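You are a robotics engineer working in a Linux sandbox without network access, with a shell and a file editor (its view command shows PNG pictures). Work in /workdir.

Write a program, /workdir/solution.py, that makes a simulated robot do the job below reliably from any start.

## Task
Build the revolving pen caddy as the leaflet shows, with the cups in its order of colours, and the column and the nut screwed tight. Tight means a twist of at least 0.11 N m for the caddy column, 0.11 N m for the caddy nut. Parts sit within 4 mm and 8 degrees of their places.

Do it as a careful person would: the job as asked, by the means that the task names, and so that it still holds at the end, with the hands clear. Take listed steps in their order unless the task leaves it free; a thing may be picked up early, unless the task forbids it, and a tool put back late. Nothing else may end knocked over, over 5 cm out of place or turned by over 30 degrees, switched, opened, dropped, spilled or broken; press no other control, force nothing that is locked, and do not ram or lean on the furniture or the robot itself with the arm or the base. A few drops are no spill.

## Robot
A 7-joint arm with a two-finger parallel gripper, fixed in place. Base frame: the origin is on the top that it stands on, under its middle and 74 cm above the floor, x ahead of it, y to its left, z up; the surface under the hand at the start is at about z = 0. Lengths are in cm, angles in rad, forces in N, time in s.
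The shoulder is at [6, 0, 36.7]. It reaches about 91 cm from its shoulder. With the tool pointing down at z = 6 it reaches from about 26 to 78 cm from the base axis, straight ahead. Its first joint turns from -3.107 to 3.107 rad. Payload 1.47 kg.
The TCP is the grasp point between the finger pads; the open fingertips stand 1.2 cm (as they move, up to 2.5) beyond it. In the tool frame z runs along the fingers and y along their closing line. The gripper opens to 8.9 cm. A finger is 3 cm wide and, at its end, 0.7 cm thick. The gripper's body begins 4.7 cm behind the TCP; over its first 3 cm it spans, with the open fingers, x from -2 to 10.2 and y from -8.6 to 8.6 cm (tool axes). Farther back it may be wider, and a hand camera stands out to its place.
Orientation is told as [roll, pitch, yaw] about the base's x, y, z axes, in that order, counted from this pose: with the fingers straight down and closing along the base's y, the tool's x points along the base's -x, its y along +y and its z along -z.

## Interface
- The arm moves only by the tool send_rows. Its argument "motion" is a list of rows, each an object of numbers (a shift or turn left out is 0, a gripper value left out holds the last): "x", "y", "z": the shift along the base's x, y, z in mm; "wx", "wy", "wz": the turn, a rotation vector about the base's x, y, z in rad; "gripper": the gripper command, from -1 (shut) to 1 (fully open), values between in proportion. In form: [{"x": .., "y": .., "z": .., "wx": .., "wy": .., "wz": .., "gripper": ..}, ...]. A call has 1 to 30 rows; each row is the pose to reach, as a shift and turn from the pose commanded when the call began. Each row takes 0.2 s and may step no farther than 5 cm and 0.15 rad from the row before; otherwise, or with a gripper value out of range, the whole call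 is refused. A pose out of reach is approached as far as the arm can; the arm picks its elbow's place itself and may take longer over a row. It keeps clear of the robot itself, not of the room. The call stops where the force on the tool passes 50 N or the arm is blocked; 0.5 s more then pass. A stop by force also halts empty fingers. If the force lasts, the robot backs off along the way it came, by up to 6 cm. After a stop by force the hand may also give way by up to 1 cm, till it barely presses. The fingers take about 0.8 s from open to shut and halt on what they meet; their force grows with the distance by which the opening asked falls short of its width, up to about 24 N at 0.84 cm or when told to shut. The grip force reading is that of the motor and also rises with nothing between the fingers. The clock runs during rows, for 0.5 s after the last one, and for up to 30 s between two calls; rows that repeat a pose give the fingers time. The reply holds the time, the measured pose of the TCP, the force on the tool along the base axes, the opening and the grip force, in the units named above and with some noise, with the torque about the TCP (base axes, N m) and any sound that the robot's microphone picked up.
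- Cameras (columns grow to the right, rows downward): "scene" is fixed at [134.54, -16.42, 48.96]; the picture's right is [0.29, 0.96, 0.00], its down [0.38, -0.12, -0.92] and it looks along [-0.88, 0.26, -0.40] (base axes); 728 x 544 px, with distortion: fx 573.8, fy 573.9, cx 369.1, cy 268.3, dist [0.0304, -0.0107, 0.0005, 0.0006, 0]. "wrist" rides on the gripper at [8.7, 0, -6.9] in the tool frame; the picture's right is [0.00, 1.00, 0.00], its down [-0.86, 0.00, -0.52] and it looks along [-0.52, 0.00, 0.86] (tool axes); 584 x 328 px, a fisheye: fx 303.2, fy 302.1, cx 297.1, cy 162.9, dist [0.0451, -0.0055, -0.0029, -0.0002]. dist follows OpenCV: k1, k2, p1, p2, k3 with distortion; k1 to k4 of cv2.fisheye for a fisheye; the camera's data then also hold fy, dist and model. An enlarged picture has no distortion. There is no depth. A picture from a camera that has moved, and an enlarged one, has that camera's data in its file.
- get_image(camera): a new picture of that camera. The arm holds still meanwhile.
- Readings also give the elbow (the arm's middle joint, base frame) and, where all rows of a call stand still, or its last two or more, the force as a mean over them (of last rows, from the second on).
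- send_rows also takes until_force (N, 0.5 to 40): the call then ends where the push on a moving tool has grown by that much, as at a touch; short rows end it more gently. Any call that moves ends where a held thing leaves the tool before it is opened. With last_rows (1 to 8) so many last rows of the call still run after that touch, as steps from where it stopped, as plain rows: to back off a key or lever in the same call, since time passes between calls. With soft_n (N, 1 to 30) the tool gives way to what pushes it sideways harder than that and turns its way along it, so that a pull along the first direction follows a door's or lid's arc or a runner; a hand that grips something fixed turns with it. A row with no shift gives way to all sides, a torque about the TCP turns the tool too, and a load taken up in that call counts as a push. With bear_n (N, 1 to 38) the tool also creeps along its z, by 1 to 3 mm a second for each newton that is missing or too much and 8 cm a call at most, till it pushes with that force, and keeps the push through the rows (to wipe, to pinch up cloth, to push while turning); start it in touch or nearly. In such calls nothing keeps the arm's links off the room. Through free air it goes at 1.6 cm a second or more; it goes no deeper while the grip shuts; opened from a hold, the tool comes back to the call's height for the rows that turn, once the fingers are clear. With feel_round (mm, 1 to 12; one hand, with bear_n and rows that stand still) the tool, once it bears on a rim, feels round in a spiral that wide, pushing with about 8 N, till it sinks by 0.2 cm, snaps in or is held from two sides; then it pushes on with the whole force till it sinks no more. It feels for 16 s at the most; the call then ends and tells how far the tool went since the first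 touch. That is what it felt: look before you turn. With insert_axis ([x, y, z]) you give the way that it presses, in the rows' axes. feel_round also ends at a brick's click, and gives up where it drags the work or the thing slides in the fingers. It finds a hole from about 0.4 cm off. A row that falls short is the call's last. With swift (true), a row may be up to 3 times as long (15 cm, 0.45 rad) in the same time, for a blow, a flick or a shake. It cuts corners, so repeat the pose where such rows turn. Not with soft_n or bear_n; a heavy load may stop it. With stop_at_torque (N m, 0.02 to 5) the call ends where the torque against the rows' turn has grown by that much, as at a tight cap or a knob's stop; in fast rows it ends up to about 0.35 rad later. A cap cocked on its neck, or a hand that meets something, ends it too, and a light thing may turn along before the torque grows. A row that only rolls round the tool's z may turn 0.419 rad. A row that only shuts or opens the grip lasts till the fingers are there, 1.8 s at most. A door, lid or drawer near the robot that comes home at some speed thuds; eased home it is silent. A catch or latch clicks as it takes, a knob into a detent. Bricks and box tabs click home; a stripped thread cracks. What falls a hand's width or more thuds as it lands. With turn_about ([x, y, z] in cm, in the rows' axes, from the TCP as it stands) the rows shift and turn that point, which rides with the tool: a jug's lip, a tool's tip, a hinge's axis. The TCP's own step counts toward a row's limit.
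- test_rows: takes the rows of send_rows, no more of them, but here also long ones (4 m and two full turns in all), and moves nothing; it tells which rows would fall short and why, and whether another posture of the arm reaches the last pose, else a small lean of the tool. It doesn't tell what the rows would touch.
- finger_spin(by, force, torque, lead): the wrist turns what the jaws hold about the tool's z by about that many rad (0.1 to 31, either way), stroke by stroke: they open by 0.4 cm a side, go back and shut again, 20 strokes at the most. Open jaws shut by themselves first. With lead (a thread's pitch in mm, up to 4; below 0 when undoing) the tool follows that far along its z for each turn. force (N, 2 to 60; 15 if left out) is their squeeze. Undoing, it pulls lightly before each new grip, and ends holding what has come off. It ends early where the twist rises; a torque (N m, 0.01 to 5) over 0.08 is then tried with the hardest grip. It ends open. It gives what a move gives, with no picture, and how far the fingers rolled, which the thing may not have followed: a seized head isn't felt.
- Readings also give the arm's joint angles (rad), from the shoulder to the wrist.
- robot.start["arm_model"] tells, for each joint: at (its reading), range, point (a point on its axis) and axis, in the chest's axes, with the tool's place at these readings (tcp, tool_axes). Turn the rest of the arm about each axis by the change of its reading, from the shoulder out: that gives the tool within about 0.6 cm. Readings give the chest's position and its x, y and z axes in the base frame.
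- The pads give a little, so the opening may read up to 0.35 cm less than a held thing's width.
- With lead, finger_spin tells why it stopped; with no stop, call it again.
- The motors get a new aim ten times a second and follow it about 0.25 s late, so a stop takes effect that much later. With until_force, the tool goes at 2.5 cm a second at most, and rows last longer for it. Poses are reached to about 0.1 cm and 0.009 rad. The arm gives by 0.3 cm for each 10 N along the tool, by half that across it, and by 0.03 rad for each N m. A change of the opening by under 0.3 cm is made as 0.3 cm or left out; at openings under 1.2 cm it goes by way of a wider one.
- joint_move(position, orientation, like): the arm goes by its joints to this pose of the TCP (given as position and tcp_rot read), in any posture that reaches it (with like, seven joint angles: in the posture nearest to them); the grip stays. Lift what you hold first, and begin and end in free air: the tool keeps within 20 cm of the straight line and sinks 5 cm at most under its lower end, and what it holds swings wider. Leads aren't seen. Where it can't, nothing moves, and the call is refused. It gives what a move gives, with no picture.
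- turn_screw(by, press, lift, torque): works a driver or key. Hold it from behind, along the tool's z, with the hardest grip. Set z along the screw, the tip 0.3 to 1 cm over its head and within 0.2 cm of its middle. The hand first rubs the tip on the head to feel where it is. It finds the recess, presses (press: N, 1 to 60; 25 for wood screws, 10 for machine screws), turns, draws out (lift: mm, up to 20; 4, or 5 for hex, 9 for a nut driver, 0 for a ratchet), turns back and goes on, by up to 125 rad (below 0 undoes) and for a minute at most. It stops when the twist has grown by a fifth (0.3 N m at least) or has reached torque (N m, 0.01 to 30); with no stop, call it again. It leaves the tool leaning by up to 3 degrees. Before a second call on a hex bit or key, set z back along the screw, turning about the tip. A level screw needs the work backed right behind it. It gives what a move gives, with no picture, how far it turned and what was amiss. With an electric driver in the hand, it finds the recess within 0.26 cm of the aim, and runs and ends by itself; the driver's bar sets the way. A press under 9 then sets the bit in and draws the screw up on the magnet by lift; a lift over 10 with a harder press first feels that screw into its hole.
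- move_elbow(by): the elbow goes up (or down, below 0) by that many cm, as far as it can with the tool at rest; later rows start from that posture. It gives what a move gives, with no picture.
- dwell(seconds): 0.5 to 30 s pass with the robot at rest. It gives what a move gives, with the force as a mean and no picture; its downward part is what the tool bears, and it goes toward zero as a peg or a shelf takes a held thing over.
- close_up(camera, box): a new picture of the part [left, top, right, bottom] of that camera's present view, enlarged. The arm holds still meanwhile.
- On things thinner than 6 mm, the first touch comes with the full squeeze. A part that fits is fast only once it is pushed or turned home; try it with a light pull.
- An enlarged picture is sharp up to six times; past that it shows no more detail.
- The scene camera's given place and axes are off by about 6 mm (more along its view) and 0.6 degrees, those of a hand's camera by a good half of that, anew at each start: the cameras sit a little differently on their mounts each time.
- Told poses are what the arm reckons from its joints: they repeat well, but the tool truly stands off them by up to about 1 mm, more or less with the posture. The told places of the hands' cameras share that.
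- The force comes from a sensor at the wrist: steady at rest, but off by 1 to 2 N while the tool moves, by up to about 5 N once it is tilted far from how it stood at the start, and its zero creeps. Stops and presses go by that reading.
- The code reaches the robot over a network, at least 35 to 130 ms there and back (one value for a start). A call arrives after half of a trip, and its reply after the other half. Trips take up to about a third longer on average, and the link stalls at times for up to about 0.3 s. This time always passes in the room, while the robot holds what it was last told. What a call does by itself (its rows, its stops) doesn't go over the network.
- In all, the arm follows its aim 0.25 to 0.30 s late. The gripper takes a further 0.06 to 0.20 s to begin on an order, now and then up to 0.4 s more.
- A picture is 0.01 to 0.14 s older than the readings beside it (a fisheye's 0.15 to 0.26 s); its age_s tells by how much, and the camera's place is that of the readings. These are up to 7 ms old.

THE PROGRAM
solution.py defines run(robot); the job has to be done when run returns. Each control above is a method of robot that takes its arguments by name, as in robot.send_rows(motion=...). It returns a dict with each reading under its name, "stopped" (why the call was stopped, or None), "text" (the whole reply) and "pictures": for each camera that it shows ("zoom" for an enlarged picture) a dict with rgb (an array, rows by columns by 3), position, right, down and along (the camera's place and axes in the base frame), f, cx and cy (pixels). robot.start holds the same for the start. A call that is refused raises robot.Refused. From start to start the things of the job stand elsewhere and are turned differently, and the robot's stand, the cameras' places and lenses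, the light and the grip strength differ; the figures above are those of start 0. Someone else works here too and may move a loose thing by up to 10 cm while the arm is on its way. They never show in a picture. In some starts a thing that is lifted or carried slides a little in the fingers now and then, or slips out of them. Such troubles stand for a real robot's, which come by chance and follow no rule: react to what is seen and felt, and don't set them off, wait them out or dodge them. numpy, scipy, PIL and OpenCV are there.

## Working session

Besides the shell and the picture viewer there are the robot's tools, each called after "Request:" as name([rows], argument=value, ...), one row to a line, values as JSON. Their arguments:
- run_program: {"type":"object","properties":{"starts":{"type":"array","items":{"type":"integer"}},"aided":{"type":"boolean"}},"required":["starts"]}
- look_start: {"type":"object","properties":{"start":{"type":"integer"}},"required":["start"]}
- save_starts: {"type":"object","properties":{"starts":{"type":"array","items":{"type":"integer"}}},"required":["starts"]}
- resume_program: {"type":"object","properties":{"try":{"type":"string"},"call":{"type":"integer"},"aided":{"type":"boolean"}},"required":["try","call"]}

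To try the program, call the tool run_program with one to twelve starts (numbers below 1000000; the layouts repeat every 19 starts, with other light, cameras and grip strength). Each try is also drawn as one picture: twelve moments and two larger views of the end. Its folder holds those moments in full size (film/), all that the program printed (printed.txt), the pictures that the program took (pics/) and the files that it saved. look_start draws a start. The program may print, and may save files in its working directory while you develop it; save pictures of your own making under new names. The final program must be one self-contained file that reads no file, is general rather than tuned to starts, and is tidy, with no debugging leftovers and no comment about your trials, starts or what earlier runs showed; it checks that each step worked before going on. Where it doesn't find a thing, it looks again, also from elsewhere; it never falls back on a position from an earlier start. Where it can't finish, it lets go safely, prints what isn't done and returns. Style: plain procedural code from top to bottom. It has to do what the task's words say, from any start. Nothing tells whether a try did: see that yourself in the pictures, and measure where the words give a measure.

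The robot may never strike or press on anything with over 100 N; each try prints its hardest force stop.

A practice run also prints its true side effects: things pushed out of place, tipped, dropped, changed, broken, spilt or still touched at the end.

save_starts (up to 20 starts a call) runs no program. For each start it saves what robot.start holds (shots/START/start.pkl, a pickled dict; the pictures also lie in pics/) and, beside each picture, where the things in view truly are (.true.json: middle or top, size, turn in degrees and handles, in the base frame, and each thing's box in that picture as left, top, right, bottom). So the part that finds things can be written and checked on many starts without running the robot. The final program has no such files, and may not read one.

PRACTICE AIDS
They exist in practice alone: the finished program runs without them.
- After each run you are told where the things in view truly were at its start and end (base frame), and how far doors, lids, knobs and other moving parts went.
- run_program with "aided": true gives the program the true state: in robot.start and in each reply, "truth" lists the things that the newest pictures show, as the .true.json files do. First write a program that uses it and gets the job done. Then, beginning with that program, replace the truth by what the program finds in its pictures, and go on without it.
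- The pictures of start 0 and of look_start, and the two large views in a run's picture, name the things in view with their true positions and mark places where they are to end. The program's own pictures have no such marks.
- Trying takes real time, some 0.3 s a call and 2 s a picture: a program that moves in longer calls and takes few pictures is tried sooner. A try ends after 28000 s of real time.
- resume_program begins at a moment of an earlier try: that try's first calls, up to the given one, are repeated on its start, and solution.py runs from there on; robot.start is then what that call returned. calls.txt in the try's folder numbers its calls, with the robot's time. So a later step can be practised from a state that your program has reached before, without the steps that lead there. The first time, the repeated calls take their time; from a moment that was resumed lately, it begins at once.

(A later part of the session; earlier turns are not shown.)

```bash
cd /workdir; cat src/c_eye.py
```

```text
# ---------------------------------------------------------------- pictures

def camera_of(view):
    """The camera's place and its axes as rows, put right by what is known of the hand camera's mount."""
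    axes = np.array([view["right"], view["down"], view["along"]])
    return view["position"] + S["mount"][:3] @ axes, Rotation.from_rotvec(S["mount"][3:]).as_matrix().T @ axes


def pixels(view, points):
    place, axes = camera_of(view)
    seen = (points - place) @ axes.T
    off = np.maximum(np.hypot(seen[..., 0], seen[..., 1]), 1e-9)
    angle = np.minimum(np.arctan2(off, seen[..., 2]), 1.4)
    radius = fisheye(view, angle) if view.get("model") == "fisheye" else np.tan(angle)
    return seen[..., :2] * (radius / off)[..., None] * [view["f"], view.get("fy", view["f"])] + [view["cx"], view["cy"]]


def fisheye(view, angle):
    return angle * np.polyval(np.r_[view["dist"][::-1], 1], angle ** 2)


def sample(image, at):
    """The image's values at these pixels; NaN where it shows nothing."""
    flat = at.reshape(-1, 2).astype(np.float32)
    rows = np.resize(flat, (len(flat) // 1024 + 1, 1024, 2))
    values = cv2.remap(image, rows, None, cv2.INTER_LINEAR, borderValue=(np.nan,) * 4)
    return values.reshape(rows.size // 2, -1)[:len(flat)].reshape(at.shape[:-1] + image.shape[2:])


def covered(view, bodies):
    """The pixels behind which these convex bodies lie, each given by its corners."""
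    mask = np.zeros(view["rgb"].shape[:2], np.uint8)
    for corners in bodies:
        outline = np.clip(pixels(view, corners), -5000, 5000).round().astype(np.int32)
        cv2.fillConvexPoly(mask, cv2.convexHull(outline), 1)
    return mask > 0


def corners_of(cylinders, margin):
    ends = np.array([-1, 1])[:, None, None] * UP
    return [c[:3] + ((c[6] + margin) * circle(20) + (c[7] + margin) * ends).reshape(-1, 3) @ frame(c[3:6]).T
            for c in cylinders]


def view_of(picture):
    """A picture of the hand camera with the logarithm of its colours, in which the robot is blanked out."""
    view = dict(picture)
    view["log"] = cv2.GaussianBlur(np.log(picture["rgb"].astype(np.float32) + 12), (0, 0), 0.9)
    hand = [S["p"] + (ball[:3] + ball[3] * CUBE * [1.1, 1.05, 1.25]) @ S["R"].T
            for ball in hand_balls(S["opening"]) if ball[2] > -7.5]
    view["log"][covered(view, hand)] = np.nan
    return view


def plan_grid(half, pitch, height):
    """Points on a level plane, in rows along y and columns along x."""
    x, y = (np.arange(-h, h + pitch / 2, pitch) for h in half)
    return np.stack(np.meshgrid(x, y, [height]), -1)[:, :, 0]


def mean_of(stack, least=1.0):
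    """The mean along the first axis of the values that aren't NaN, counting at least so many."""
    stack = np.array(stack)
    return np.nansum(stack, 0) / np.maximum(np.sum(~np.isnan(stack), 0), least)


# ---------------------------------------------------------------- the board

def board_rim():
    """Points round the board in its own frame, and the directions that lead off it."""
    points, outward = [], []
    for axis, side in itertools.product((0, 1), (-1, 1)):
        along = np.arange(1 - BOARD_HALF[1 - axis], BOARD_HALF[1 - axis], 1.5)
        across = side * np.eye(3)[axis]
        points.append(BOARD_HALF[axis] * across + along[:, None] * np.eye(3)[1 - axis] + BOARD_TOP * UP)
        outward.append(np.tile(across, (len(along), 1)))
    return np.vstack(points), np.vstack(outward)


def find_board(views):
    """The board, roughly: the dark oblong of its size on the light table."""
    grid = plan_grid((70, 90), 1.0, 0.6) + [30, 0, 0]
    plans = [sample(view["log"].mean(2), pixels(view, grid)) for view in views]
    slope = mean_of([np.clip(np.gradient(plan), -0.15, 0.15) for plan in plans]).astype(np.float32)
    slope = [cv2.GaussianBlur(s, (0, 0), 0.8) for s in slope[::-1]]
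    points, outward = board_rim()
    best = (-np.inf,)
    for yaw in np.radians(np.arange(0, 180, 2.0)):
        axes = turn(UP, yaw)
        cells = np.round(points @ axes.T).astype(int) + 40
        score = 0
        for k in (0, 1):
            kernel = np.zeros((81, 81), np.float32)
            np.add.at(kernel, (cells[:, 1], cells[:, 0]), outward @ axes[k])
            score = score + cv2.filter2D(slope[k], -1, kernel, borderType=cv2.BORDER_CONSTANT)
        if score.max() > best[0]:
            best = score.max(), grid.reshape(-1, 3)[score.argmax()] * [1, 1, 0], yaw
    return dict(shape="board", p=best[1], a=UP, spin=best[2])


def board_tiles():
    """The corners of small oblongs that cover the board, all but its very rim."""
    middle, axes, _ = S["boxes"]["board"]
    half = (BOARD_HALF - 0.7) / [8, 4]
    return [middle + np.c_[half * (CUBE[::2, :2] + (x, y)), np.full(4, BOARD_TOP)] @ axes.T
            for x in range(-7, 8, 2) for y in range(-3, 4, 2)]


def board_colour(view):
    """The board's colour in this picture, or in the last one that showed enough of it."""
    middle, axes, _ = S["boxes"]["board"]
    points = middle + plan_grid(BOARD_HALF - 1, 1.0, BOARD_TOP).reshape(-1, 3) @ axes.T
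    colours = sample(view["log"], pixels(view, points))
    shown = ~np.isnan(colours[:, 0])
    colours = colours[shown][thickness(cylinders_of(S["parts"] + S["built"]), camera_of(view)[0], points[shown]) == 0]
    if len(colours) > 25:
        S["board colour"] = np.median(colours, 0)
    return S.get("board colour")


def colour_map(view, colour):
    """How surely each pixel has this colour, from 0 to 1."""
    if view.get("colour") != colour:
        if "board colour" not in view:
            view["board colour"] = board_colour(view)
        tint = view["log"] - view["board colour"]
        light, tint = tint.mean(2), tint @ np.complex64(np.exp(2j * np.pi * np.arange(3) / 3))
        grey = np.clip((0.3 - np.abs(tint)) / 0.1, 0, 1)
        if colour in ("white", "steel"):
            share = grey * (light - 0.12) / 0.3
        elif colour == "dark":
            share = grey * (4 * np.minimum((tint * np.exp(1j)).real, 0.05) - light - 0.17) / 0.3
        else:
            hue, tolerance, least = COLOURS[colour]
            miss = np.abs(np.angle(tint * np.exp(-1j * np.radians(hue)), True))
            share = np.clip((np.abs(tint) - least) / (0.15 + least / 2), 0, 1) * np.clip(3 - 3 * miss / tolerance, 0, 1)
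        view["colour"], view["colour map"] = colour, np.clip(share, 0, 1).astype(np.float32)
    return view["colour map"]


# ---------------------------------------------------------------- fitting parts to pictures

def thickness(cylinders, eye, points, beyond=0.0):
    """How much material lies on the rays from the eye to the points, and so far beyond them."""
    length = np.linalg.norm(points - eye, axis=-1, keepdims=True)
    rays, start, axis = (points - eye) / length, eye - cylinders[:, :3], cylinders[:, 3:6]
    climb, level = rays @ axis.T + 1e-9, np.sum(start * axis, 1)
    start = start - level[:, None] * axis
    a, b = np.maximum(1 - climb ** 2, 1e-9), rays @ start.T
    root = np.sqrt(np.maximum(b * b - a * (np.sum(start * start, 1) - cylinders[:, 6] ** 2), 0))
    middle, half = -level / climb, cylinders[:, 7] / np.abs(climb)
    enter = np.maximum(np.maximum((-b - root) / a, middle - half), 0)
    leave = np.minimum(np.minimum((-b + root) / a, middle + half), length + beyond)
    return np.maximum(leave - enter, 0) @ np.sign(cylinders[:, 6])


def edges_of(part, eye, others):
    """The part's edge points that the eye sees, and the directions across the edges, away from the material."""
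    own, axes, axis = cylinders_of([part], True), axes_of(part), part["a"]
    if part["shape"] == "board":
        points, outward = (v @ axes.T for v in board_rim())
        tangents = np.cross(UP, outward)
        return part["p"] + points, unit(np.cross(part["p"] + points - eye, tangents)), tangents
    edges = []
    for middle, radius, half, drawn in zip(own[:, :3], own[:, 6], own[:, 7], SHAPES[part["shape"]]):
        spokes = circle(int(14 + 9 * abs(radius))) @ axes.T
        around, out = spokes @ np.cross(axis, np.eye(3)), np.sign(radius) * spokes
        for end, bevel in zip((-1, 1), drawn[5:]):
            corner = middle + radius * out + end * half * axis
            for cut in [end * axis, out][:1 + (bevel > 0)]:
                edges.append(np.hstack([corner - bevel * cut, around, out + end * axis, np.full((len(out), 1), bevel)]))
        toward = eye - middle - axis * (axis @ (eye - middle))
        if 0 < radius < np.linalg.norm(toward) and half > 0.45:
            line = middle + np.linspace(0.25 - half, half - 0.25, int(3 + 4 * half))[:, None] * axis
            for side in (-1, 1):
                spoke = turn(axis, side * np.arccos(radius / np.linalg.norm(toward))) @ unit(toward)
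                edges.append(np.hstack([line + radius * spoke, np.tile(np.r_[axis, spoke, 0], (len(line), 1))]))
    edges = np.vstack(edges)
    edges = edges[thickness(np.vstack([own, others]), eye, edges[:, :3]) < 0.06 + 1.45 * edges[:, 9]]
    points, tangents, outward = edges[:, :3], edges[:, 3:6], edges[:, 6:9]
    across = unit(np.cross(points - eye, tangents))
    return points, across * np.where(np.sum(across * outward, 1) < 0, -1, 1)[:, None], tangents


def match(view, image, points, across, tangents, reach):
    """For each edge point: how far across it the image has an edge, how clear that is, and the pixel size.

    An image of one layer tells where a colour is, and counts only edges that lead out of it."""
    at = pixels(view, points)
    step = (pixels(view, points + 0.01 * across) - at) / 0.01
    side = unit(pixels(view, points + 0.01 * tangents) - at)
    pixel = 1 / np.linalg.norm(step, axis=1)
    pitch = np.maximum(pixel, reach / 20)
    count = int(np.clip(reach / np.median(pitch), 2, 20))
    line = at[:, None] + (np.arange(-count - 2, count + 3) * pitch[:, None])[..., None] * step[:, None]
    profile = sum(sample(image, line + shift * side[:, None]) for shift in (-1.5, 0, 1.5)) / 3
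    change = profile[:, 2:] - profile[:, :-2]
    strength = np.linalg.norm(change, axis=2) if image.ndim == 3 else np.maximum(-0.5 * change, 0)
    shown = ~np.isnan(strength[:, count:count + 3]).any(1)
    before, peak, after = (np.nan_to_num(strength[:, k:2 * count + 1 + k]) for k in range(3))
    clear = np.where((peak >= before) & (peak > after), peak ** 2 / (peak ** 2 + 0.01), 0)
    if image.ndim == 2:
        clear *= peak > 0.5 * peak.max(1, keepdims=True)
    index = np.arange(-count, count + 1)
    best = np.arange(len(at)), np.argmax(clear * np.exp(-(index / count) ** 2), 1)
    finer = (after - before)[best] / np.maximum(2 * (2 * peak - before - after)[best], 1e-6)
    return (index[best[1]] + np.clip(finer, -0.5, 0.5)) * pitch, np.where(shown, clear[best], np.nan), pixel


def observe(part, view, reach, by_colour, others):
    """Matches a part's edges in one picture; by colour, only those of its outline."""
    eye = camera_of(view)[0]
    points, across, tangents = edges_of(part, eye, others)
    keep = ~np.isnan(sample(view["log"], pixels(view, points))[:, 0])
    if by_colour:
        keep &= thickness(cylinders_of([part]), eye, points + 0.12 * across, 50.0) == 0
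    if keep.sum() < 8:
        return None
    points, across, tangents = points[keep], across[keep], tangents[keep]
    image = colour_map(view, part["colour"]) if by_colour else view["log"]
    offset, clear, pixel = match(view, image, points, across, tangents, reach)
    keep = ~np.isnan(clear)
    return [v[keep] for v in (points, across, offset, clear, pixel)] if keep.sum() >= 8 else None


def fit(parts, views, reaches, by_colour=False, slack=FREE, axes=np.eye(3), others=(), mount=False):
    """Moves parts till their edges lie on those in the pictures; with mount, the hand camera moves too.

    All parts shift as one.  slack tells how far they may shift along these axes and turn about them."""
    parts = list(parts)
    stiffness = np.r_[slack[:3], np.tile(slack[3:], len(parts)), np.repeat([0.4, 0.008], 3)] ** -2.0
    gone = np.r_[np.zeros(3 + 3 * len(parts)), S["mount"] * mount]
    for reach in reaches:
        rows, offsets, weights, spreads = [], [], [], []
        for (k, part), view in itertools.product(enumerate(parts), views):
            seen = observe(part, view, reach, by_colour, cylinders_of([*others, *parts[:k], *parts[k + 1:]], True))
            if seen:
                points, across, offset, clear, pixel = seen
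                eye, camera = camera_of(view)
                rows.append(np.zeros((len(points), len(gone))))
                rows[-1][:, :3] = across @ axes
                rows[-1][:, 3 * k + 3:3 * k + 6] = np.cross(points - middle_of(part), across) @ axes
                rows[-1][:, -6:] = -np.c_[across @ camera.T, np.cross(points - eye, across) @ camera.T] * mount
                offsets.append(offset)
                weights.append(clear * min(1.0, 60 / len(points)))
                spreads.append(np.sqrt((0.5 * pixel) ** 2 + (0.12 * reach) ** 2 + 0.012 ** 2))
        if not rows:
            break
        J, offset, weight, spread = np.vstack(rows), *map(np.concatenate, (offsets, weights, spreads))
        step = np.zeros(len(gone))
        for tolerance in (8.0, 4.0, 2.0, 1.5, 1.5):
            trust = weight / spread ** 2 / (1 + ((offset - J @ step) / (tolerance * spread)) ** 2) ** 1.5
            step = np.linalg.solve((J.T * trust) @ J + np.diag(stiffness), (J.T * trust) @ offset - stiffness * gone)
        gone += step
        parts = [moved(part, axes @ step[:3], axes @ spin) for part, spin in zip(parts, step[3:].reshape(-1, 3))]
        if mount:
            S["mount"] = gone[-6:].copy()
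    return parts


def support(part, views, by_colour=False, others=(), loose=0.05):
    """The share of the part's edge points that the pictures bear out, and how many were in sight."""
    found = [observe(part, view, 0.1 + loose, by_colour, cylinders_of(others, True)) for view in views]
    borne = [clear * np.exp(-(offset / np.hypot(1.3 * pixel, loose + 0.07 * by_colour)) ** 2)
             for _, _, offset, clear, pixel in filter(None, found)]
    borne = np.concatenate(borne + [[]])
    return borne.sum() / max(len(borne), 20), len(borne)


# ---------------------------------------------------------------- other things on the table

def rays_of(view, at):
    """The directions in which the hand camera sees these pixels."""
    off = (at - [view["cx"], view["cy"]]) / [view["f"], view["fy"]]
    angles = np.linspace(0, 1.3, 200)
    angle = np.interp(np.linalg.norm(off, axis=1), fisheye(view, angles), angles)
    return np.c_[unit(off) * np.sin(angle)[:, None], np.cos(angle)] @ camera_of(view)[1]


def raised_marks(views):
    """The places of the marks above the table that two pictures have in common."""
    finder, marks, places = cv2.SIFT_create(1500, contrastThreshold=0.02), [], [np.zeros((0, 3))]
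    for view in views:
        grey = cv2.normalize(cv2.cvtColor(view["rgb"], cv2.COLOR_RGB2GRAY), None, 0, 255, cv2.NORM_MINMAX)
        spots, looks = finder.detectAndCompute(grey, np.uint8(~np.isnan(view["log"][..., 0])))
        if len(spots) > 10:
            marks.append((camera_of(view)[0], rays_of(view, cv2.KeyPoint_convert(spots)), unit(np.sqrt(looks))))
    for (eye, rays, looks), (other_eye, other_rays, other_looks) in itertools.combinations(marks, 2):
        base, cosine = other_eye - eye, rays @ other_rays.T
        far = ((rays @ base)[:, None] - cosine * (other_rays @ base)) / np.maximum(1 - cosine ** 2, 1e-6)
        height = eye[2] + far * rays[:, 2:]
        meet = (np.abs(unit(np.cross(rays, base)) @ other_rays.T) < 0.025) & (cosine < 0.98)
        likeness = np.where(meet & (far > 10) & (height < 34), looks @ other_looks.T, 0)
        second, first = np.sort(likeness, 1)[:, -2:].T
        best = likeness.argmax(1)
        sure = (first > 0.87) & (1 - first < 0.7 * (1 - second)) & (likeness.argmax(0)[best] == np.arange(len(best)))
        places.append((eye + rays * far[np.arange(len(best)), best][:, None])[sure])
    places = np.vstack(places)
    return places[places[:, 2] > 2.5]


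def map_clutter(views):
    """Maps what stands beside the board.  Whatever may rise behind it counts as taken, too."""
    marks = raised_marks(views)
    marks = marks[(off_board(marks) > 1) & (box_distance(marks * [1, 1, 0] + 8 * UP, S["boxes"]["stand"]) > 2.5)]
    for cylinder in cylinders_of(S["parts"]):
        marks = marks[cylinder_distance(marks, cylinder) > 3]
    marks = marks[np.sum(np.linalg.norm(marks[:, None] - marks, axis=2) < 3.5, 1) > 5]
    free = np.ones(MAP_CELLS, bool)
    for mark in marks[off_board(marks) > 0.4 * marks[:, 2]]:
        for behind in range(0, 20, 2):
            x, y, z = map_cells(mark + behind * (off_board_direction(mark) + 1.4 * UP))
            free[x, y, :min(z, 27) + 1] = False
    if not free.all():
        S["clutter"] = distance_transform_edt(free) - 1.5


# ---------------------------------------------------------------- finding parts

def spots(shape, colour, views, known, heights=(1.7, 4.0, 7.0, 11.0, 17.0)):
    """Places where a thing of this colour and about this size may be, the likeliest first.

    Steel shows only against the board."""
    middle, axes, half = S["boxes"]["stand"]
    alike = [part for part in known if part["colour"] in (colour, *COLOURS) or colour == "steel"]
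    hidden = corners_of(cylinders_of(alike), 0.35) + [middle + (half + 0.5) * CUBE]
    maps = [np.where(covered(view, hidden), np.float32(np.nan), colour_map(view, colour)) for view in views]
    middle, axes, half = S["boxes"]["board"]
    if colour == "steel":
        maps = [m * covered(view, board_tiles()) for m, view in zip(maps, views)]
    inner, outer = SPOT_SIZES[shape]
    apart = np.linalg.norm(plan_grid((outer + 2, outer + 2), 0.5, 0), axis=2)
    core, halo = np.float32(apart <= inner), np.float32(np.abs(apart - outer - 1) <= 1)
    found = []
    for height in heights[:5 if S["built"] else 2]:
        grid = middle + plan_grid(BOARD_HALF + 24, 0.5, height) @ axes.T
        for view in views:
            if height not in view:
                view[height] = pixels(view, grid).astype(np.float32)
        plan = np.float32(mean_of([sample(m, view[height]) for m, view in zip(maps, views)], min(2, len(views))))
        score = cv2.filter2D(plan, -1, core / core.sum() - halo / halo.sum()) - 0.004 * height
        peaks = (score == cv2.dilate(score, core.astype(np.uint8))) & (score > 0.15)
        found += zip(score[peaks], grid[peaks])
    places = []
    for _, place in sorted(found, key=lambda f: -f[0]):
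        if clutter_distance(place) > 0 and all(np.linalg.norm((place - other)[:2]) > inner + 1 for other in places):
            places.append(place)
    return places


def lowest(part):
    return part_balls(part)[:, 2].min()


def guesses(shape, colour, place):
    """The ways in which a part may rest at this place."""
    sides = circle(12) if shape == "column" else circle(8)[:8 if shape == "nut" else 4]
    axes = [UP] if shape == "foot" or shape in SEATS else [UP, *sides] + [-UP] * (shape == "nut")
    if abs(off_board(place)) < 2.5:
        axes.append(unit(UP + 0.45 * off_board_direction(place)))
    parts = [dict(shape=shape, colour=colour, p=place, a=axis) for axis in axes]
    parts = [dict(part, p=2 * place - middle_of(part) + shift * part["a"]) for part in parts
             for shift in ((-1, 1, 3) if shape == "column" and part["a"] is not UP else (0,))]
    if place[2] < 5:
        floor = BOARD_TOP * np.clip(0.5 - off_board(place) / 3, 0, 1)
        parts = [dict(part, p=part["p"] + (floor - lowest(part)) * UP) for part in parts]
    return parts


def best_spin(deck, views, others=()):
    """The deck turned so that its seats lie on those in the pictures, and no farther than they call for."""
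    half = np.pi / SEATS[deck["shape"]][0]
    turned = {angle: dict(deck, spin=deck.get("spin", 0.0) + angle) for angle in [0, *np.arange(-half, half, 0.05)]}
    return turned[max(turned, key=lambda a: support(turned[a], views, others=others, loose=0.15)[0] + 0.02 * (a == 0))]


def sharpness(view, place):
    """Pixels per cm at this place."""
    return view["f"] / np.linalg.norm(view["position"] - place)


def open_end(part, views):
    """How surely the top of a cup or pot is its open end, which is much darker within than on its rim."""
    outer, inner = (abs(cylinder[2]) for cylinder in SHAPES[part["shape"]])
    radii = np.array([(outer + inner) / 2, 0.35 * inner, 0.6 * inner, 0.75 * inner])
    rings, evidence = radii[:, None, None] * (circle(24) @ axes_of(part).T), 0.0
    for view, end in itertools.product(views, (-1, 1)):
        middle = middle_of(part) + end * part["a"] * height_of(part) / 2
        light = sample(view["log"], pixels(view, middle + rings)).mean(2)
        sharp = min(1, sharpness(view, middle) / 30) ** 2
        darker = np.median(light[0]) - np.percentile(light[1:], 15) - 0.1 - 0.38 * sharp
        facing = np.clip(3 * end * unit(view["position"] - middle) @ part["a"] - 0.4, 0, 1)
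        evidence += end * facing * sharp * np.nan_to_num(np.clip(darker, -0.2, 0.3))
    return evidence


def score_of(part, views, others):
    """How well the pictures bear a part out, from 0 to 1."""
    share = 0.2 if part["colour"] in ("dark", "steel") else 0.4
    by_colour = support(part, views, True, others)[0] if part["colour"] != "steel" else 0.5
    return share * by_colour + (1 - share) * support(part, views, False, others)[0]


def settle(part, views, others, by_colour=True):
    """The part fitted from a rough pose, and its score.  Only sharp pictures can tilt or lift it much."""
    sharp = max(sharpness(view, part["p"]) for view in views) > 15
    rough, fine = (STANDING,) * 2 if part["shape"] == "foot" else (RESTING, FREE if sharp else RESTING)
    if lowest(part) > 1.5:
        rough = fine = FREE
    by_colour &= part["colour"] != "steel"
    part, = fit([part], views, (1.6, 1.2, 0.8, 0.6)[not by_colour:], by_colour, rough, others=others)
    part, = fit([part], views, (0.6, 0.5, 0.4, 0.3), by_colour, fine, others=others)
    if part["shape"] in SEATS:
        part = best_spin(part, views, others)
    part, = fit([part], views, (0.3, 0.2), False, fine, others=others)
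    if part["shape"] in ("cup", "pot") and open_end(part, views) + 0.03 * part["a"][2] < 0:
        part = flipped(part)
    if part["shape"] in ("ring", "collar") and part["a"][2] < 0:
        part = flipped(part)
    part, = fit([part], views, (0.15, 0.1), False, fine, others=others)
    twin = any(other["shape"] == part["shape"] and np.linalg.norm(middle_of(other) - middle_of(part)) < radius_of(part)
               for other in others)
    return part, score_of(part, views, others) * (lowest(part) > -0.7 and not twin)


def best_fit(shape, colour, place, views, known, first=()):
    """The best match for a part near this place, and its score; the first guesses may be given."""
    views = [view for view in views if not np.isnan(sample(view["log"], pixels(view, place + 1.5 * circle(4)))).all()]
    views = sorted(views, key=lambda view: -sharpness(view, place))[:4]
    others = [other for other in known if np.linalg.norm(other["p"] - place) < 22]
    best = None, 0.0
    rounds = [(first, False), (first, True), (None, True), (None, False), (None, False)]
    for starts, by_colour in rounds[:3 if colour == "steel" else 5]:
        if views and best[1] < 0.58:
            starts = guesses(shape, colour, place) if starts is None else starts
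            best = max([best] + [settle(start, views, others, by_colour) for start in starts], key=lambda b: b[1])
            place = (place + middle_of(best[0])) / 2 if best[0] else place
    return best


def find(shape, colour, views, known):
    """Matches for a part in these pictures with their scores, the best first."""
    if shape == "column":
        places = spots(shape, colour, views, known, [2.0])[:2]
        places += [place - 2 * UP for place in spots("shoulder", colour, views, known, [8.4])[:2]]
    else:
        places = spots(shape, colour, views, known)[:4]
    found = []
    for place in places:
        part, score = best_fit(shape, colour, place, views, known)
        if part:
            found.append((part, score - 0.01 * max(0, off_board(place) - 5)))
            if found[-1][1] > 0.58:
                break
    return sorted(found, key=lambda f: -f[1])
```

```bash
cd /workdir; cat src/d_look.py
```

```text
# ---------------------------------------------------------------- looking

def look(target=None, radius=None):
    """A picture from where the hand is; given a target, an enlarged one of so wide a ring round it."""
    robot = S["robot"]
    note(robot.dwell(seconds=0.5))
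    if target is None:
        return view_of(robot.get_image(camera="wrist")["pictures"]["wrist"])
    right, down, along = CAMERA_AXES @ S["R"].T
    lens = dict(robot.start["pictures"]["wrist"], right=right, down=down, along=along)
    lens["position"] = S["p"] + S["R"] @ CAMERA_AT
    size = np.array(lens["rgb"].shape[1::-1])
    half = np.clip(lens["f"] * radius / np.linalg.norm(target - lens["position"]), 30, size[1] / 2)
    middle = np.clip(pixels(lens, target), half, size - half)
    box = [int(v) for v in np.r_[middle - half, middle + half]]
    return view_of(robot.close_up(camera="wrist", box=box)["pictures"]["zoom"])


def joint_travel(q):
    """A measure of how far the arm has to go to these postures."""
    return np.abs(q - S["q"]) @ [1.0, 1.0, 0.0, 0.7, 0.4, 0.4, 0.25]


def go_to_best(p, R, cost, gap=1.5):
    """Travels to the cheapest of these poses that the arm can reach with room to spare."""
    q, usable = postures(p, R)
    p, R, q, cost = p[usable], R[usable], q[usable], cost[usable]
    if len(q):
        cylinders, balls = cylinders_of(S["parts"] + S["built"]), carried_balls(S["opening"])
        room = np.minimum(hand_room(p, R, balls, cylinders), funnel_room(p, R, balls) + gap).min(1)
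        room = np.minimum(room, arm_room(q, cylinders))
        cost = cost + 0.5 * joint_travel(q) + np.maximum(0, np.abs(q[:, 4]) - 0.8) + posture_cost(q)
        for k in [k for k in np.argsort(cost) if room[k] > gap][:6]:
            if travel(p[k], R[k], q[k]):
                return True
    return False


def aim_camera(target, distance, tilt=25.0, earlier=(), across=None, along=0 * UP, others=()):
    """Points the camera at a target from about this tilt, past the other parts and not as in earlier views.

    With across, the picture's long side lies in that direction; with along, the camera rather looks along that line."""
    sights = np.vstack([UP] + [np.cos(t) * UP + np.sin(t) * circle(12) for t in np.radians([13, 26, 40, 54])])
    cost = np.abs(angle_between(sights, UP) - tilt) / 15 - 8 * np.minimum(np.abs(sights @ along), 0.6)
    near = target + np.vstack([1.5 * circle(6), 0 * UP])
    cost += [6 * np.mean(thickness(cylinders_of(others), target + distance * s, near) > 0) for s in sights]
    for view in earlier:
        cost += np.maximum(0, 50 - angle_between(sights, view["position"] - target)) / 10
    aimed = turn(UP, np.arange(12) * np.pi / 6) @ TOOL_DOWN @ turn(np.array([0.0, 1.0, 0.0]), 0.44)
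    R = np.vstack([frame(sight) @ aimed for sight in sights])
    sights, cost = np.repeat(sights, 12, 0), np.repeat(cost, 12)
    cost += angle_between(R[:, :, 2], -UP) / 40
    if across is not None:
        cost += 4 * (1 - np.abs(R[:, :, 1] @ across))
    for view in earlier:
        cost += 0.7 * (1 + R[:, :, 1] @ view["right"])
    for farther in (1.0, 1.25, 1.6):
        if go_to_best(target + farther * distance * sights - R @ CAMERA_AT, R, cost):
            return True
    return False


def board_views(spread=(-28, -9, 9, 28), aside=0.0):
    """Pictures from high over the board, from its nearer end to the other."""
    middle, axes, _ = S["boxes"]["board"]
    targets = [middle + axes @ [along, aside, 0] for along in spread]
    if np.linalg.norm(targets[0] - S["p"]) > np.linalg.norm(targets[-1] - S["p"]):
        targets.reverse()
    return [look() for target in targets if aim_camera(target, 46, 0, across=axes[:, 1])]


def fit_board(views, mount):
    board, = fit([find_board(views)], views, (2.0, 1.5, 1.0, 0.7, 0.5), slack=STANDING, mount=mount)
    S["boxes"]["board"] = board["p"] * [1, 1, 0], axes_of(board), np.r_[BOARD_HALF + 0.2, BOARD_TOP]
    for view in views:
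        board_colour(view)
    return support(board, views, loose=0.3)[0]


def first_look():
    """Finds the board, keeping high over the table; returns the pictures."""
    set_opening(0.0)
    slide(np.r_[S["p"][:2], np.clip(S["p"][2] + 4, 40, 52)])
    views, side = [], np.sign(S["p"][1]) or 1.0
    for bearings in ((45, 0, -45), (-72, 72)):
        for bearing in side * np.radians(bearings):
            R = turn(UP, bearing) @ turn(np.array([1.0, 0.0, 0.0]), -0.45) @ turn(UP, np.pi / 2) @ TOOL_DOWN
            p = S["pivots"][0] * [1, 1, 0] + turn(UP, bearing) @ [44, 0, 56] - R @ CAMERA_AT
            if go_to_best(p[None], R[None], np.zeros(1)):
                views.append(look())
        if views and fit_board(views, False) > 0.3:
            views += board_views()
            if fit_board(views, True) > 0.3:
                return views
        S["boxes"].pop("board", None)
    raise Trouble("the kit's board is not to be seen")


def close_views(part, others, views=()):
    """The earlier views and, if the camera can get there, an enlarged one of this part from a new side."""
    middle, size = middle_of(part), np.hypot(radius_of(part), height_of(part) / 2)
    along = part["a"] * (part["shape"] in DECK_OF and abs(part["a"][2]) < 0.5)
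    if aim_camera(middle, 17 + size, 32, views, along=along, others=others):
        return [*views, look(middle, size + 2.5)]
    return list(views)


def find_foot(views):
    """Finds the foot, and from close pictures of it how the camera sits on the hand; tells whether it did."""
    for foot, _ in find("foot", "dark", views, []):
        close = []
        for _ in range(4):
            close = close_views(foot, [], close)
        foot, = fit([foot], close, (0.8, 0.6, 0.4, 0.3, 0.2, 0.12, 0.1), slack=STANDING, mount=True)
        if len(close) > 1 and support(foot, close)[0] > 0.4:
            S["base"], S["done"] = np.r_[foot["p"][:2], BOARD_TOP], {0}
            rebuild()
            above = postures(S["base"] + 32 * UP, TOOL_DOWN)[0][0]
            S["lean back"] = min(S["lean back"], above[1] - 0.1)
            return True
    return False


def find_block(views):
    """Maps the wooden block and the column, if the column stands in it."""
    known = S["parts"] + S["built"]
    places = [S["boxes"]["block"][0]] if "block" in S["boxes"] else spots("block", "wood", views, known, [2.5])
    starts = [dict(shape="column", colour="steel", p=np.r_[(place + shift)[:2], BLOCK_FLOOR], a=UP)
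              for place in [place for place in places if off_board(place) < -2][:3] for shift in 0.7 * circle(5)]
    columns = [fit([start], views, (1.0, 0.7, 0.5, 0.3, 0.2), slack=STANDING, others=known)[0] for start in starts]
    column = max(columns, key=lambda c: support(c, views, others=known)[0], default=None)
    if column and support(column, views, others=known)[0] > (0.42 if "block" in S["boxes"] else 0.33):
        S["boxes"]["block"] = column["p"] * [1, 1, 0], S["boxes"]["board"][1], BLOCK_HALF
        S["parts"].append(column)
        return True
    return False


# ---------------------------------------------------------------- the caddy and the loose parts

def place_of(step):
    """The part of a step as it is to sit in the caddy."""
    shape, colour, level, _, seat = STEPS[step]
    p = S["base"] + level * UP
    if seat is not None:
        count, spread = SEATS[DECK_OF[shape]][:2]
        p = p + turn(UP, S["spins"].get(DECK_OF[shape], 0.0) - seat * 2 * np.pi / count) @ [spread, 0, 0]
    return dict(shape=shape, colour=colour, p=p, a=UP, spin=S["spins"].get(shape, 0.0))


def rebuild():
    S["built"] = [place_of(step) for step in sorted(S["done"])]


def without(part, parts):
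    return [other for other in parts if other is not part]


def refit_caddy(views, level, others=(), reach=0.3):
    """Corrects the caddy's place and its decks' turn by the parts near a level; False if they aren't there."""
    core = [part for part in S["built"] if part["shape"] not in DECK_OF and part["p"][2] + height_of(part) > level - 6]
    others = [*others, *S["parts"], *(part for part in S["built"] if all(part is not c for c in core))]
    best, fitted = (0.0, None), core
    for wide in (reach, 1.0, 1.5):
        if best[0] < 0.5:
            start = [best_spin(part, views, others + without(part, fitted)) if part["shape"] in SEATS else part
                     for part in fitted]
            fitted = fit(start, views, np.geomspace(wide, 0.1, 4 + int(3 * wide)), slack=TURNING, others=others)
            borne, count = np.array([support(part, views, others=others + without(part, fitted)) for part in fitted]).T
            if count.sum() < 40:
                return True
            best = max(best, (borne @ count / count.sum(), fitted), key=lambda b: b[0])
    if best[0] < 0.33:
        return False
    S["base"] = S["base"] + (best[1][0]["p"] - core[0]["p"]) * [1, 1, 0]
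    S["spins"].update({part["shape"]: part["spin"] for part in best[1] if part["shape"] in SEATS})
    rebuild()
    return True


def find_caddy(views):
    """Finds the caddy where it stood, or else where its widest part shows in these pictures."""
    widest = max(S["built"], key=radius_of)
    places = [S["base"]] + spots(widest["shape"], widest["colour"], views, [])[:3]
    for place in places + [place + shift for shift in 1.5 * circle(4) for place in places]:
        S["base"] = np.r_[place[:2], BOARD_TOP]
        rebuild()
        if refit_caddy(views, 0.0, reach=0.6):
            return
    S["base"] = places[0]
    rebuild()


def rested(part, views, others, within=0.3):
    """A part that stands about upright on the board, on the table or in the block, put exactly so."""
    floor = BOARD_TOP * (off_board(part["p"]) < 0)
    if part["shape"] == "column" and "block" in S["boxes"] and box_distance(part["p"], S["boxes"]["block"]) < 0:
        floor, within = BLOCK_FLOOR, 0.8
    if angle_between(part["a"], UP) < 6 and abs(part["p"][2] - floor) < within:
        level = posed(part, np.r_[middle_of(part)[:2], floor], swing(part["a"], UP) @ axes_of(part))
        part, = fit([level], views, np.geomspace(within, 0.1, 4), slack=STANDING, others=others)
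        if floor == BLOCK_FLOOR:
            S["boxes"]["block"] = part["p"] * [1, 1, 0], *S["boxes"]["block"][1:]
    return part


def inspect(part, others):
    """A part as close pictures from two or three sides show it, or None if it isn't there."""
    views = close_views(part, others)
    for last in (False, True):
        views = close_views(part, others, views)
        found, score = best_fit(part["shape"], part["colour"], middle_of(part), views, others, [part])
        if score > 0.5 and (last or part["shape"] not in DECK_OF or open_end(found, views) > 0.05):
            return dict(rested(found, views, others), views=views)
        part = found if score > 0.3 else part
    return None


def steps_left():
    return sorted(set(range(len(STEPS))) - S["done"])


def missing_parts():
    wanted = [STEPS[step][:2] for step in steps_left()]
    for part in S["parts"]:
        wanted.remove((part["shape"], part["colour"]))
    return sorted(wanted, key=lambda kind: list(SPOT_SIZES).index(kind[0]))


def add_parts(views):
    """Puts the missing parts on the map, as far as these pictures show them; doubtful ones get a close look."""
    doubtful = []
    for shape, colour in missing_parts():
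        if shape == "column" and find_block(views):
            continue
        found = find(shape, colour, views, S["parts"] + S["built"])
        if found:
            part = rested(found[0][0], views, S["parts"] + S["built"], 1.4)
            S["parts"].append(part)
            if found[0][1] < 0.5 or off_board(middle_of(part)) > 0:
                doubtful.append([part] + [other for other, _ in found[1:3]])
    for candidates in doubtful:
        rest = without(candidates[0], S["parts"])
        part = next(filter(None, (inspect(candidate, rest + S["built"]) for candidate in candidates)), None)
        S["parts"] = rest + [part] * bool(part)


def survey(views):
    """Maps the loose parts anew, looking farther round the board while some are missing."""
    known = S["parts"] + S["built"]
    S["parts"] = [part for part in S["parts"] if score_of(part, views, without(part, known)) > 0.38]
    S["unmapped"] = 11.0
    due = place_of(steps_left()[0])
    if known[1:] and (due["shape"], due["colour"]) in missing_parts() and support(due, views, True, known)[0] > 0.25:
        S["parts"] += filter(None, [inspect(due, S["parts"] + S["built"])])
    add_parts(views)
    for spread, aside in (((-40, -14, 14, 40), -16), ((-40, -14, 14, 40), 16)):
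        if missing_parts():
            views = views + board_views(spread, aside)
            add_parts(views)
    S["unmapped"], S["tried"] = -10.0, []
```

```bash
cd /workdir; sed -n 1,380p src/e_job.py
```

```text
# ---------------------------------------------------------------- choosing a grip

def width_of(part):
    return 2 * GRIP_ZONES[part["shape"]][0]


def grips_of(part, lean):
    """Poses in the tool frame in which the pads hold a part at this lean, with their costs, the cheapest first."""
    _, low, high = GRIP_ZONES[part["shape"]]
    tip, axis = fingertip(width_of(part)), np.array([np.sin(np.radians(lean)), 0, -np.cos(np.radians(lean))])
    span = 1.5 + (high - low) / 2
    x, depth = np.meshgrid(0.3 * np.arange(-int(span / 0.3), span / 0.3) * (lean != 0), np.arange(-span, 3, 0.1))
    places = np.unique(np.c_[x.ravel(), 0 * x.ravel(), tip - depth.ravel()], axis=0) - axis * (low + high) / 2
    line = places[:, None] + np.arange(low + 0.025, high, 0.05)[:, None] * axis
    inside = np.minimum(1.5 - np.abs(line[..., 0]), 1.75 - np.abs(line[..., 2] - tip + 1.75))
    hold = np.minimum(0.1 * np.clip(inside, 0, 0.5).sum(1), 2.0)
    cost = 1.5 / np.maximum(hold, 0.01) + 0.1 * np.linalg.norm(places + high * axis - tip * UP, axis=1)
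    return [(cost[k], dict(part, p=places[k], a=axis)) for k in np.argsort(cost) if hold[k] > 0.17]


def way_out(R):
    """The steepest direction in which open fingers slide off a part."""
    return unit(UP - R[..., 1] * R[..., 2:, 1])


def pull_of(part):
    """The shortest level shift that takes a part out from under the robot's stand."""
    shifts = np.vstack([0 * UP] + [far * circle(12) for far in (2, 4, 6, 9)])
    points = part_balls(part)[:, :3] * [1, 1, 0] + 8 * UP
    return shifts[np.argmax(box_distance(points + shifts[:, None], S["boxes"]["stand"]).min(1) > 0)]


def gripping_balls(part, margin=0.4):
    """The hand, open by this margin to either side of a part and reaching as far as when it is shut."""
    opening = width_of(part) + 2 * margin
    return hand_balls(opening) + [0, 0, fingertip(width_of(part)) - fingertip(opening), 0, 0]


def tool_poses(held, targets, cylinders):
    """The tool's poses that bring a held part to these targets, and each one's target.

    The fingertips have room there, both open and shut."""
    R = np.vstack([axes_of(t) @ turn(UP, np.arange(36) * np.pi / 18) @ axes_of(held).T for t in targets])
    index = np.repeat(np.arange(len(targets)), 36)
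    p = np.array([t["p"] for t in targets])[index] - R @ held["p"]
    keep = R[:, 2, 2] < -0.4
    if keep.any():
        balls = np.vstack([gripping_balls(held), gripping_balls(held, 0.0)])
        keep[keep] = hand_room(p[keep], R[keep], balls[balls[:, 2] > balls[:, 2].max() - 0.1], cylinders).min(1) > 0
    return p[keep], R[keep], index[keep]


def rate(held, p, R, cylinders, loose, pull=0.0):
    """The cost of each pose for taking or leaving a part, with the way out of it, and the posture at that way's end."""
    balls, out = gripping_balls(held), way_out(R)
    room = hand_room(p, R, balls, cylinders)
    cost = 0.08 * np.exp(-np.maximum(room, 0) / 0.6).sum(1) + (angle_between(R[:, :, 2], -UP) / 35) ** 2
    cost += np.mean(np.maximum(-funnel_room(p, R, balls[balls[:, 3] > 0.9]), 0), 1) + 2 * (1 - out[:, 2])
    fine, above = room.min(1) > 0, np.zeros((len(p), 7))
    for rise in (2.0, 5.0, RISE):
        if fine.any():
            at, axes = (p + rise * out)[fine], R[fine]
            fine[fine] = ((hand_room(at, axes, balls, cylinders).min(1) > 0)
                          & (hand_room(at + pull, axes, part_balls(held), loose).min(1) > -0.3))
    for rise in (0.0, RISE / 2, RISE):
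        if fine.any():
            q, usable = postures((p + rise * out)[fine], R[fine], above[fine] if rise else None)
            above[fine] = q
            cost[fine] += 0.3 * np.maximum(np.abs(q[:, 4]) - 0.6, 0)
            cost[fine] += 4 * np.maximum(q[:, 3] - S["range"][3, 1] + 0.2, 0)
            fine[fine] = usable & (arm_room(q, cylinders) > 0)
    return np.where(fine, cost + posture_cost(above) + np.maximum(np.abs(above[:, 6]) - 2.5, 0), np.inf), above


def plan(part, goals, leans):
    """The best way to take a part so that it can be left at one of the goals: its cost, pose and posture, or None."""
    loose = cylinders_of(without(part, S["parts"]))
    around = np.vstack([loose, cylinders_of(S["built"])])
    at_pick = np.vstack([around, cylinders_of([part])])
    best = None
    for lean in leans:
        tried = []
        for cost, held in grips_of(part, lean):
            cost += (1 + abs(lean) / 15) * (lean != 0) * (part["a"][2] > 0.6)
            if len(tried) >= 10 or (best and cost + best[4] * 0.6 > best[0]):
                break
            if any(np.linalg.norm(held["p"] - other) < 0.22 * 1.3 ** len(tried) for other in tried):
                continue
            p, R, _ = tool_poses(held, [part], around)
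            there = tool_poses(held, goals, around) if len(p) else (p,)
            if len(there[0]):
                tried.append(held["p"])
                taking, q = rate(held, p, R, at_pick, loose, pull_of(part))
                k = np.argmin(taking + 0.4 * joint_travel(q))
                if taking[k] < np.inf:
                    both = taking[k] + 0.4 * joint_travel(q[k]) + rate(held, *there[:2], around, loose)[0].min()
                    if cost + both < (best[0] if best else np.inf):
                        best = cost + both, p[k], R[k], q[k], both
    return best and best[:4]


def building_site():
    """Where the foot stands, or else the nearest place on the board where the large deck clears the robot's stand."""
    places = S["base"] + plan_grid((9, 9), 0.25, 0).reshape(-1, 3)
    apart, gap = np.linalg.norm(places - S["base"], axis=1), box_distance(places + 7 * UP, S["boxes"]["stand"])
    if gap[np.argmin(apart)] > 10.2 or len(S["done"]) > 1:
        return S["base"]
    return places[np.argmin(apart + 50 * (gap < 10.8) + 20 * (off_board(places) > -6.5))]


def floor_room(places, part):
    """How far places on the board are from the other parts, the block, the stand and where the caddy grows."""
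    room = np.linalg.norm(places - building_site(), axis=1) - (10.5 if part["shape"] == "large deck" else 12.0)
    for cylinder in cylinders_of(without(part, S["parts"])):
        room = np.minimum(room, cylinder_distance(places + 0.3 * UP, cylinder))
    for name, (middle, axes, half) in S["boxes"].items():
        if name != "board":
            room = np.minimum(room, box_distance(places, (middle, axes, half + 30 * UP)))
    return room


def free_spots(part, size):
    """A few places on the board with so much room round them and more."""
    middle, axes, _ = S["boxes"]["board"]
    places = middle + plan_grid(BOARD_HALF - size - 1.5, 1.5, BOARD_TOP).reshape(-1, 3) @ axes.T
    room = floor_room(places, part)
    for place in S["tried"]:
        room = np.minimum(room, np.linalg.norm((places - place)[:, :2], axis=1) - 7)
    reach = np.linalg.norm((places - S["pivots"][0])[:, :2], axis=1)
    cost = (0.5 * np.maximum(6 + size - room, 0) + 0.15 * np.maximum(np.abs(reach - 46) - 9, 0)
            + 0.03 * np.linalg.norm(places - part["p"], axis=1) + 0.2 * np.maximum(off_board(places) + 7, 0))
    chosen = []
    for k in np.argsort(cost):
        if len(chosen) < 4 and room[k] > size + 0.7 and all(np.linalg.norm(places[k] - c) > 6 for c in chosen):
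            chosen.append(places[k])
    return chosen


def standing_goals(part):
    return [dict(part, p=spot, a=UP) for spot in free_spots(part, radius_of(part))]


def tilted_goals(part, tilt):
    """The ways in which a part may touch down on the free spots with its axis at this tilt."""
    size, goals = max(radius_of(part), height_of(part) / 2), []
    for spot, side in itertools.product(free_spots(part, size), circle(4) @ S["boxes"]["board"][1].T):
        a = np.cos(np.radians(tilt)) * UP + np.sin(np.radians(tilt)) * side
        goal = dict(part, p=spot - a * height_of(part) / 2, a=a)
        goals.append(dict(goal, p=goal["p"] + (BOARD_TOP - lowest(goal)) * UP))
    return goals


def lying_goals(part):
    """A few ways in which a part may lie on a free spot so that it can be stood up from there."""
    parts, goals = S["parts"], []
    for goal in tilted_goals(part, 90):
        S["parts"] = without(part, parts) + [goal]
        if len(goals) < 3 and plan(goal, standing_goals(goal), (45, -45)):
            goals.append(goal)
    S["parts"] = parts
    return goals


def choose(part, step):
    """The plan for a part's next move, its goals and its step: to its place if possible, else to a free spot.

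    There it is stood up, or left so little tilted that it comes to stand, or laid down for a better grip."""
    tilt = angle_between(part["a"], UP)
    direct = (0,) if part["shape"] in SCREWED else (0, 8, 14, 21)
    options = [(lambda: [place_of(step)], direct)] * (step is not None)
    options += [(lambda: standing_goals(part), (0, 15, 25, 45, 35, 55))]
    if tilt < 45 and height_of(part) < 2.5 * radius_of(part):
        options += [(lambda: tilted_goals(part, 25), (25, 35, 45, 55, 65, 75))]
    else:
        options += [(lambda: lying_goals(part), (90, 70, 45, 135, 120))]
    for rank, (goals_of, leans) in enumerate(options):
        goals = goals_of()
        best = goals and plan(part, goals, dict.fromkeys(side * lean for lean in leans for side in (1, -1)))
        if best:
            return best[1:], goals, step if rank == 0 else None
    raise NoGrip("there is no way to grip the " + name_of(part))


# ---------------------------------------------------------------- taking a part

def replace(part, new):
    S["parts"] = without(part, S["parts"]) + [new] * bool(new)
    if not new:
        raise Trouble("the " + name_of(part) + " is not where it was")
    return new


def is_upright(part):
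    return angle_between(part["a"], UP) < 7


def refit_neighbours(part, view):
    """Corrects the places of the parts that stand next to this one."""
    for other in without(part, S["parts"]):
        if is_upright(other) and np.linalg.norm(other["p"] - part["p"]) < 9:
            rest = without(other, S["parts"]) + S["built"]
            found, = fit([other], [view], (0.6, 0.4, 0.3, 0.2, 0.12), slack=STANDING, others=rest)
            borne, count = support(found, [view], others=rest)
            if borne > 0.55 and count > 40:
                other["p"] = found["p"]


def measure(part):
    """Measures a loose part from where the hand is, and from the side as well if it isn't upright."""
    others = without(part, S["parts"]) + S["built"]
    view = look(middle_of(part), np.hypot(radius_of(part), height_of(part) / 2) + 2.5)
    refit_neighbours(part, view)
    found, score = best_fit(part["shape"], part["colour"], middle_of(part), [view], others, [part])
    if score < 0.42:
        return replace(part, inspect(part, others))
    same = np.linalg.norm(middle_of(found) - middle_of(part)) < 0.6 and abs(found["a"] @ part["a"]) > 0.97
    if same and part.get("views"):
        found, = fit([part], part["views"] + [view], (0.2, 0.12, 0.1), others=others)
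        found, = fit([found], [view], (0.4, 0.3, 0.2, 0.1), slack=(0.1, 0.1, 0.02, 0.004, 0.004, 0.02), others=others)
    elif not is_upright(found):
        return replace(part, inspect(found, others))
    return replace(part, dict(rested(found, [view], others), views=part.get("views") if same else None, fresh=S["p"]))


def go_near(p, R, q):
    """Goes to a pose in free air; a small step is made directly."""
    if np.linalg.norm(p - S["p"]) < 2.5 and turn_between(S["R"], R) < 16:
        slide(p, R)
    elif not travel(p, R, q):
        raise Trouble("there is no clear way there")


def opening_for(part, p, R):
    """The widest opening with which the fingers have room on their way down to a part."""
    way, cylinders = p + np.outer([0, 2, 5], way_out(R)), cylinders_of(S["parts"] + S["built"])
    for margin in (0.9, 0.75, 0.6, 0.4):
        if hand_room(way, np.tile(R, (3, 1, 1)), gripping_balls(part, margin), cylinders).min() > 0:
            break
    return width_of(part) + 2 * margin


def is_between_fingers(part):
    view = look(S["p"] + S["R"] @ [0, 0, 3], 8.0)
    others = without(part, S["parts"]) + S["built"]
    found, = fit([part], [view], (0.5, 0.3, 0.2, 0.12), slack=TURNING, others=others)
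    borne, count = support(found, [view], others=others, loose=0.08)
    miss = found["p"] - part["p"]
    aside = np.linalg.norm(np.cross(miss, unit(middle_of(part) - view["position"])))
    return count < 25 or (borne > 0.3 and aside < 0.55 and np.linalg.norm(miss) < 1.2)


def is_holding():
    return S["held"] is not None and abs(S["opening"] - width_of(S["held"])) < 0.5


def check_hold():
    if not is_holding():
        raise Trouble("the " + name_of(S["held"]) + " is not in the fingers")


def grip(part, step):
    """Grips a part for its next move; returns that move's goals and its step, or None for a free spot."""
    part = replace(part, dict(part, fresh=None))
    if not is_upright(part) and not part.get("views"):
        part = replace(part, inspect(part, without(part, S["parts"]) + S["built"]))
    for _ in range(5):
        (p, R, q), goals, direct = choose(part, step)
        opening = opening_for(part, p, R)
        if abs(S["opening"] - opening) > 0.25:
            set_opening(opening)
        go_near(p + RISE * way_out(R), R, q)
        if part.get("fresh") is not None and np.linalg.norm(part["fresh"] - S["p"]) < 6:
            break
        part = measure(part)
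    else:
        raise Trouble("the " + name_of(part) + " could not be measured")
    astray = slide(p, R, 0.5, until_force=5) or np.linalg.norm(S["p"] - p) > 0.5 or not is_between_fingers(part)
    if not astray:
        set_opening(0.0)
        note(S["robot"].dwell(seconds=0.5))
    if astray or abs(S["opening"] - width_of(part)) > 0.45:
        S["shunned"].append(q)
        set_opening(opening)
        slide(p + RISE * way_out(R), R)
        raise Trouble("the fingers missed the " + name_of(part))
    held = in_tool(part)
    S["held"] = posed(held, held["p"] * [1, 0, 1], swing(held["a"], held["a"] * [1, 0, 1]) @ axes_of(held))
    S["parts"] = without(part, S["parts"])
    return goals, direct


def lift():
    pull = pull_of(in_room(S["held"]))
    if pull.any():
        slide(S["p"] + pull + 0.4 * UP, step=0.5, until_force=6)
    slide(S["p"] + RISE * way_out(S["R"]), step=1.5)
    check_hold()


def pushes_of(part):
    """The tool's poses behind a part, with the fingertips low, and the way in which each would push it."""
    leans = [np.eye(3)] + [turn(axis, angle) for angle in (0.3, 0.6, 0.9) for axis in circle(8)]
    points, floor = part_balls(part)[:, :3] - middle_of(part), BOARD_TOP * (off_board(middle_of(part)) < 2)
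    poses = []
    for way, lean, roll in itertools.product(circle(24), leans, np.arange(4) * np.pi / 2):
        R = lean @ turn(UP, np.arctan2(way[1], way[0]) + roll) @ TOOL_DOWN
        tip = middle_of(part) + way * (np.min(points @ way) - 2.2)
        tip[2] = floor + 0.35 + np.abs(R[2]) @ [1.5, 0.7, 0]
        poses.append((tip - fingertip(0.0) * R[:, 2], R, way))
    return map(np.array, zip(*poses))


def best_push(part):
    """The tool's pose and the way that push a part to where it has most room, or None."""
    p, R, ways = pushes_of(part)
    others, start = cylinders_of(without(part, S["parts"]) + S["built"]), middle_of(part) * [1, 1, 0] + BOARD_TOP * UP
    ends = start + PUSH * ways
    cost = angle_between(R[:, :, 2], -UP) / 20 - np.minimum(floor_room(ends, part), 6)
    cost -= 2 * np.abs(ways @ part["a"])
    fine = off_board(ends) < max(off_board(start), -4) + 0.3
    for share in (0.3, 0.6, 1.0):
        points = part_balls(part)[:, :3] + 0.3 * UP + share * PUSH * ways[:, None]
        fine &= room_distance(points, others, 9.0).min(1) > -0.05
    for ahead, rise in ((0, RISE), (0, 5), (0, 2), (0, 0), (PUSH / 2, 0), (PUSH + 1, 0), (PUSH, 4), (PUSH, RISE)):
        if fine.any():
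            at, around = p + ahead * ways + rise * UP, others if ahead else np.vstack([others, cylinders_of([part])])
            q, usable = postures(at[fine], R[fine])
            cost[fine] += 0.1 * posture_cost(q) + 0.05 * joint_travel(q) + np.maximum(np.abs(q[:, 6]) - 2.5, 0)
            fine[fine] = (usable & (arm_room(q, others) > 0)
                          & (hand_room(at[fine], R[fine], hand_balls(0.0), around).min(1) > 0))
    k = np.argmin(np.where(fine, cost, np.inf))
    return (p[k], R[k], ways[k]) if fine[k] else None


def push_clear(part):
    """Slides a part a little way with the shut fingers and measures it anew; tells whether there was a way to."""
    push = part.get("moves", 0) < 5 and best_push(part)
    if not push:
        return False
    p, R, way = push
    q = postures(p + RISE * UP, R)[0][0]
    set_opening(0.0)
    go_near(p + RISE * UP, R, q)
    if slide(p, R, 0.5, until_force=5) or slide(p + (PUSH + 1) * way, R, 0.25, until_force=6):
        S["shunned"].append(q)
    gone = max((S["p"] - p) @ way, 0)
    slide(S["p"] - min(gone, 1) * way)
    slide(S["p"] + RISE * UP, step=1.5)
    part = replace(part, dict(part, p=part["p"] + max(gone - 1, 0) * way, moves=part.get("moves", 0) + 1))
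    replace(part, inspect(part, without(part, S["parts"]) + S["built"]))
    return True


# ---------------------------------------------------------------- leaving a part

def measure_held(view):
    """Finds how the part really sits in the fingers."""
    part, slack = in_room(S["held"]), (0.5, 0.03, 0.5, 0.003, 0.15, 0.05)
    starts = [part] + [moved(part, S["R"] @ shift, S["R"] @ [0, angle, 0])
                       for angle in (0, -0.25, 0.25, -0.55, 0.55, -0.85, 0.85)
                       for shift in ([0, 0, 0], [0, 0, 0.5], [0, 0, -0.5], [0.6, 0, 0], [-0.6, 0, 0], [0, 0, 1.1])]
    best = None, 0.0
    for k, start in enumerate(starts):
        found, = fit([start], [view], (0.5, 0.4, 0.3, 0.2, 0.12, 0.08)[2 * (k == 0):], False, slack, S["R"], S["built"])
        apart = np.linalg.norm(found["p"] - part["p"])
        best = max(best, (found, support(found, [view], False, S["built"], 0.03)[0] - 0.04 * apart), key=lambda b: b[1])
        if best[0] is found and apart < 0.3 and best[1] > (0.5 if part["shape"] in SEATS else 0.67):
            break
    if best[1] < 0.3:
        raise Trouble("the " + name_of(part) + " is not to be made out in the fingers")
    S["held"] = in_tool(best[0])


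def placing(goals):
    """The best pose for leaving the held part at one of the goals, the posture above it and that goal."""
    held, loose = S["held"], cylinders_of(S["parts"])
    around = np.vstack([loose, cylinders_of(S["built"])])
    p, R, index = tool_poses(dict(held, p=held["p"] - 0.1 * held["a"]), goals, around)
```

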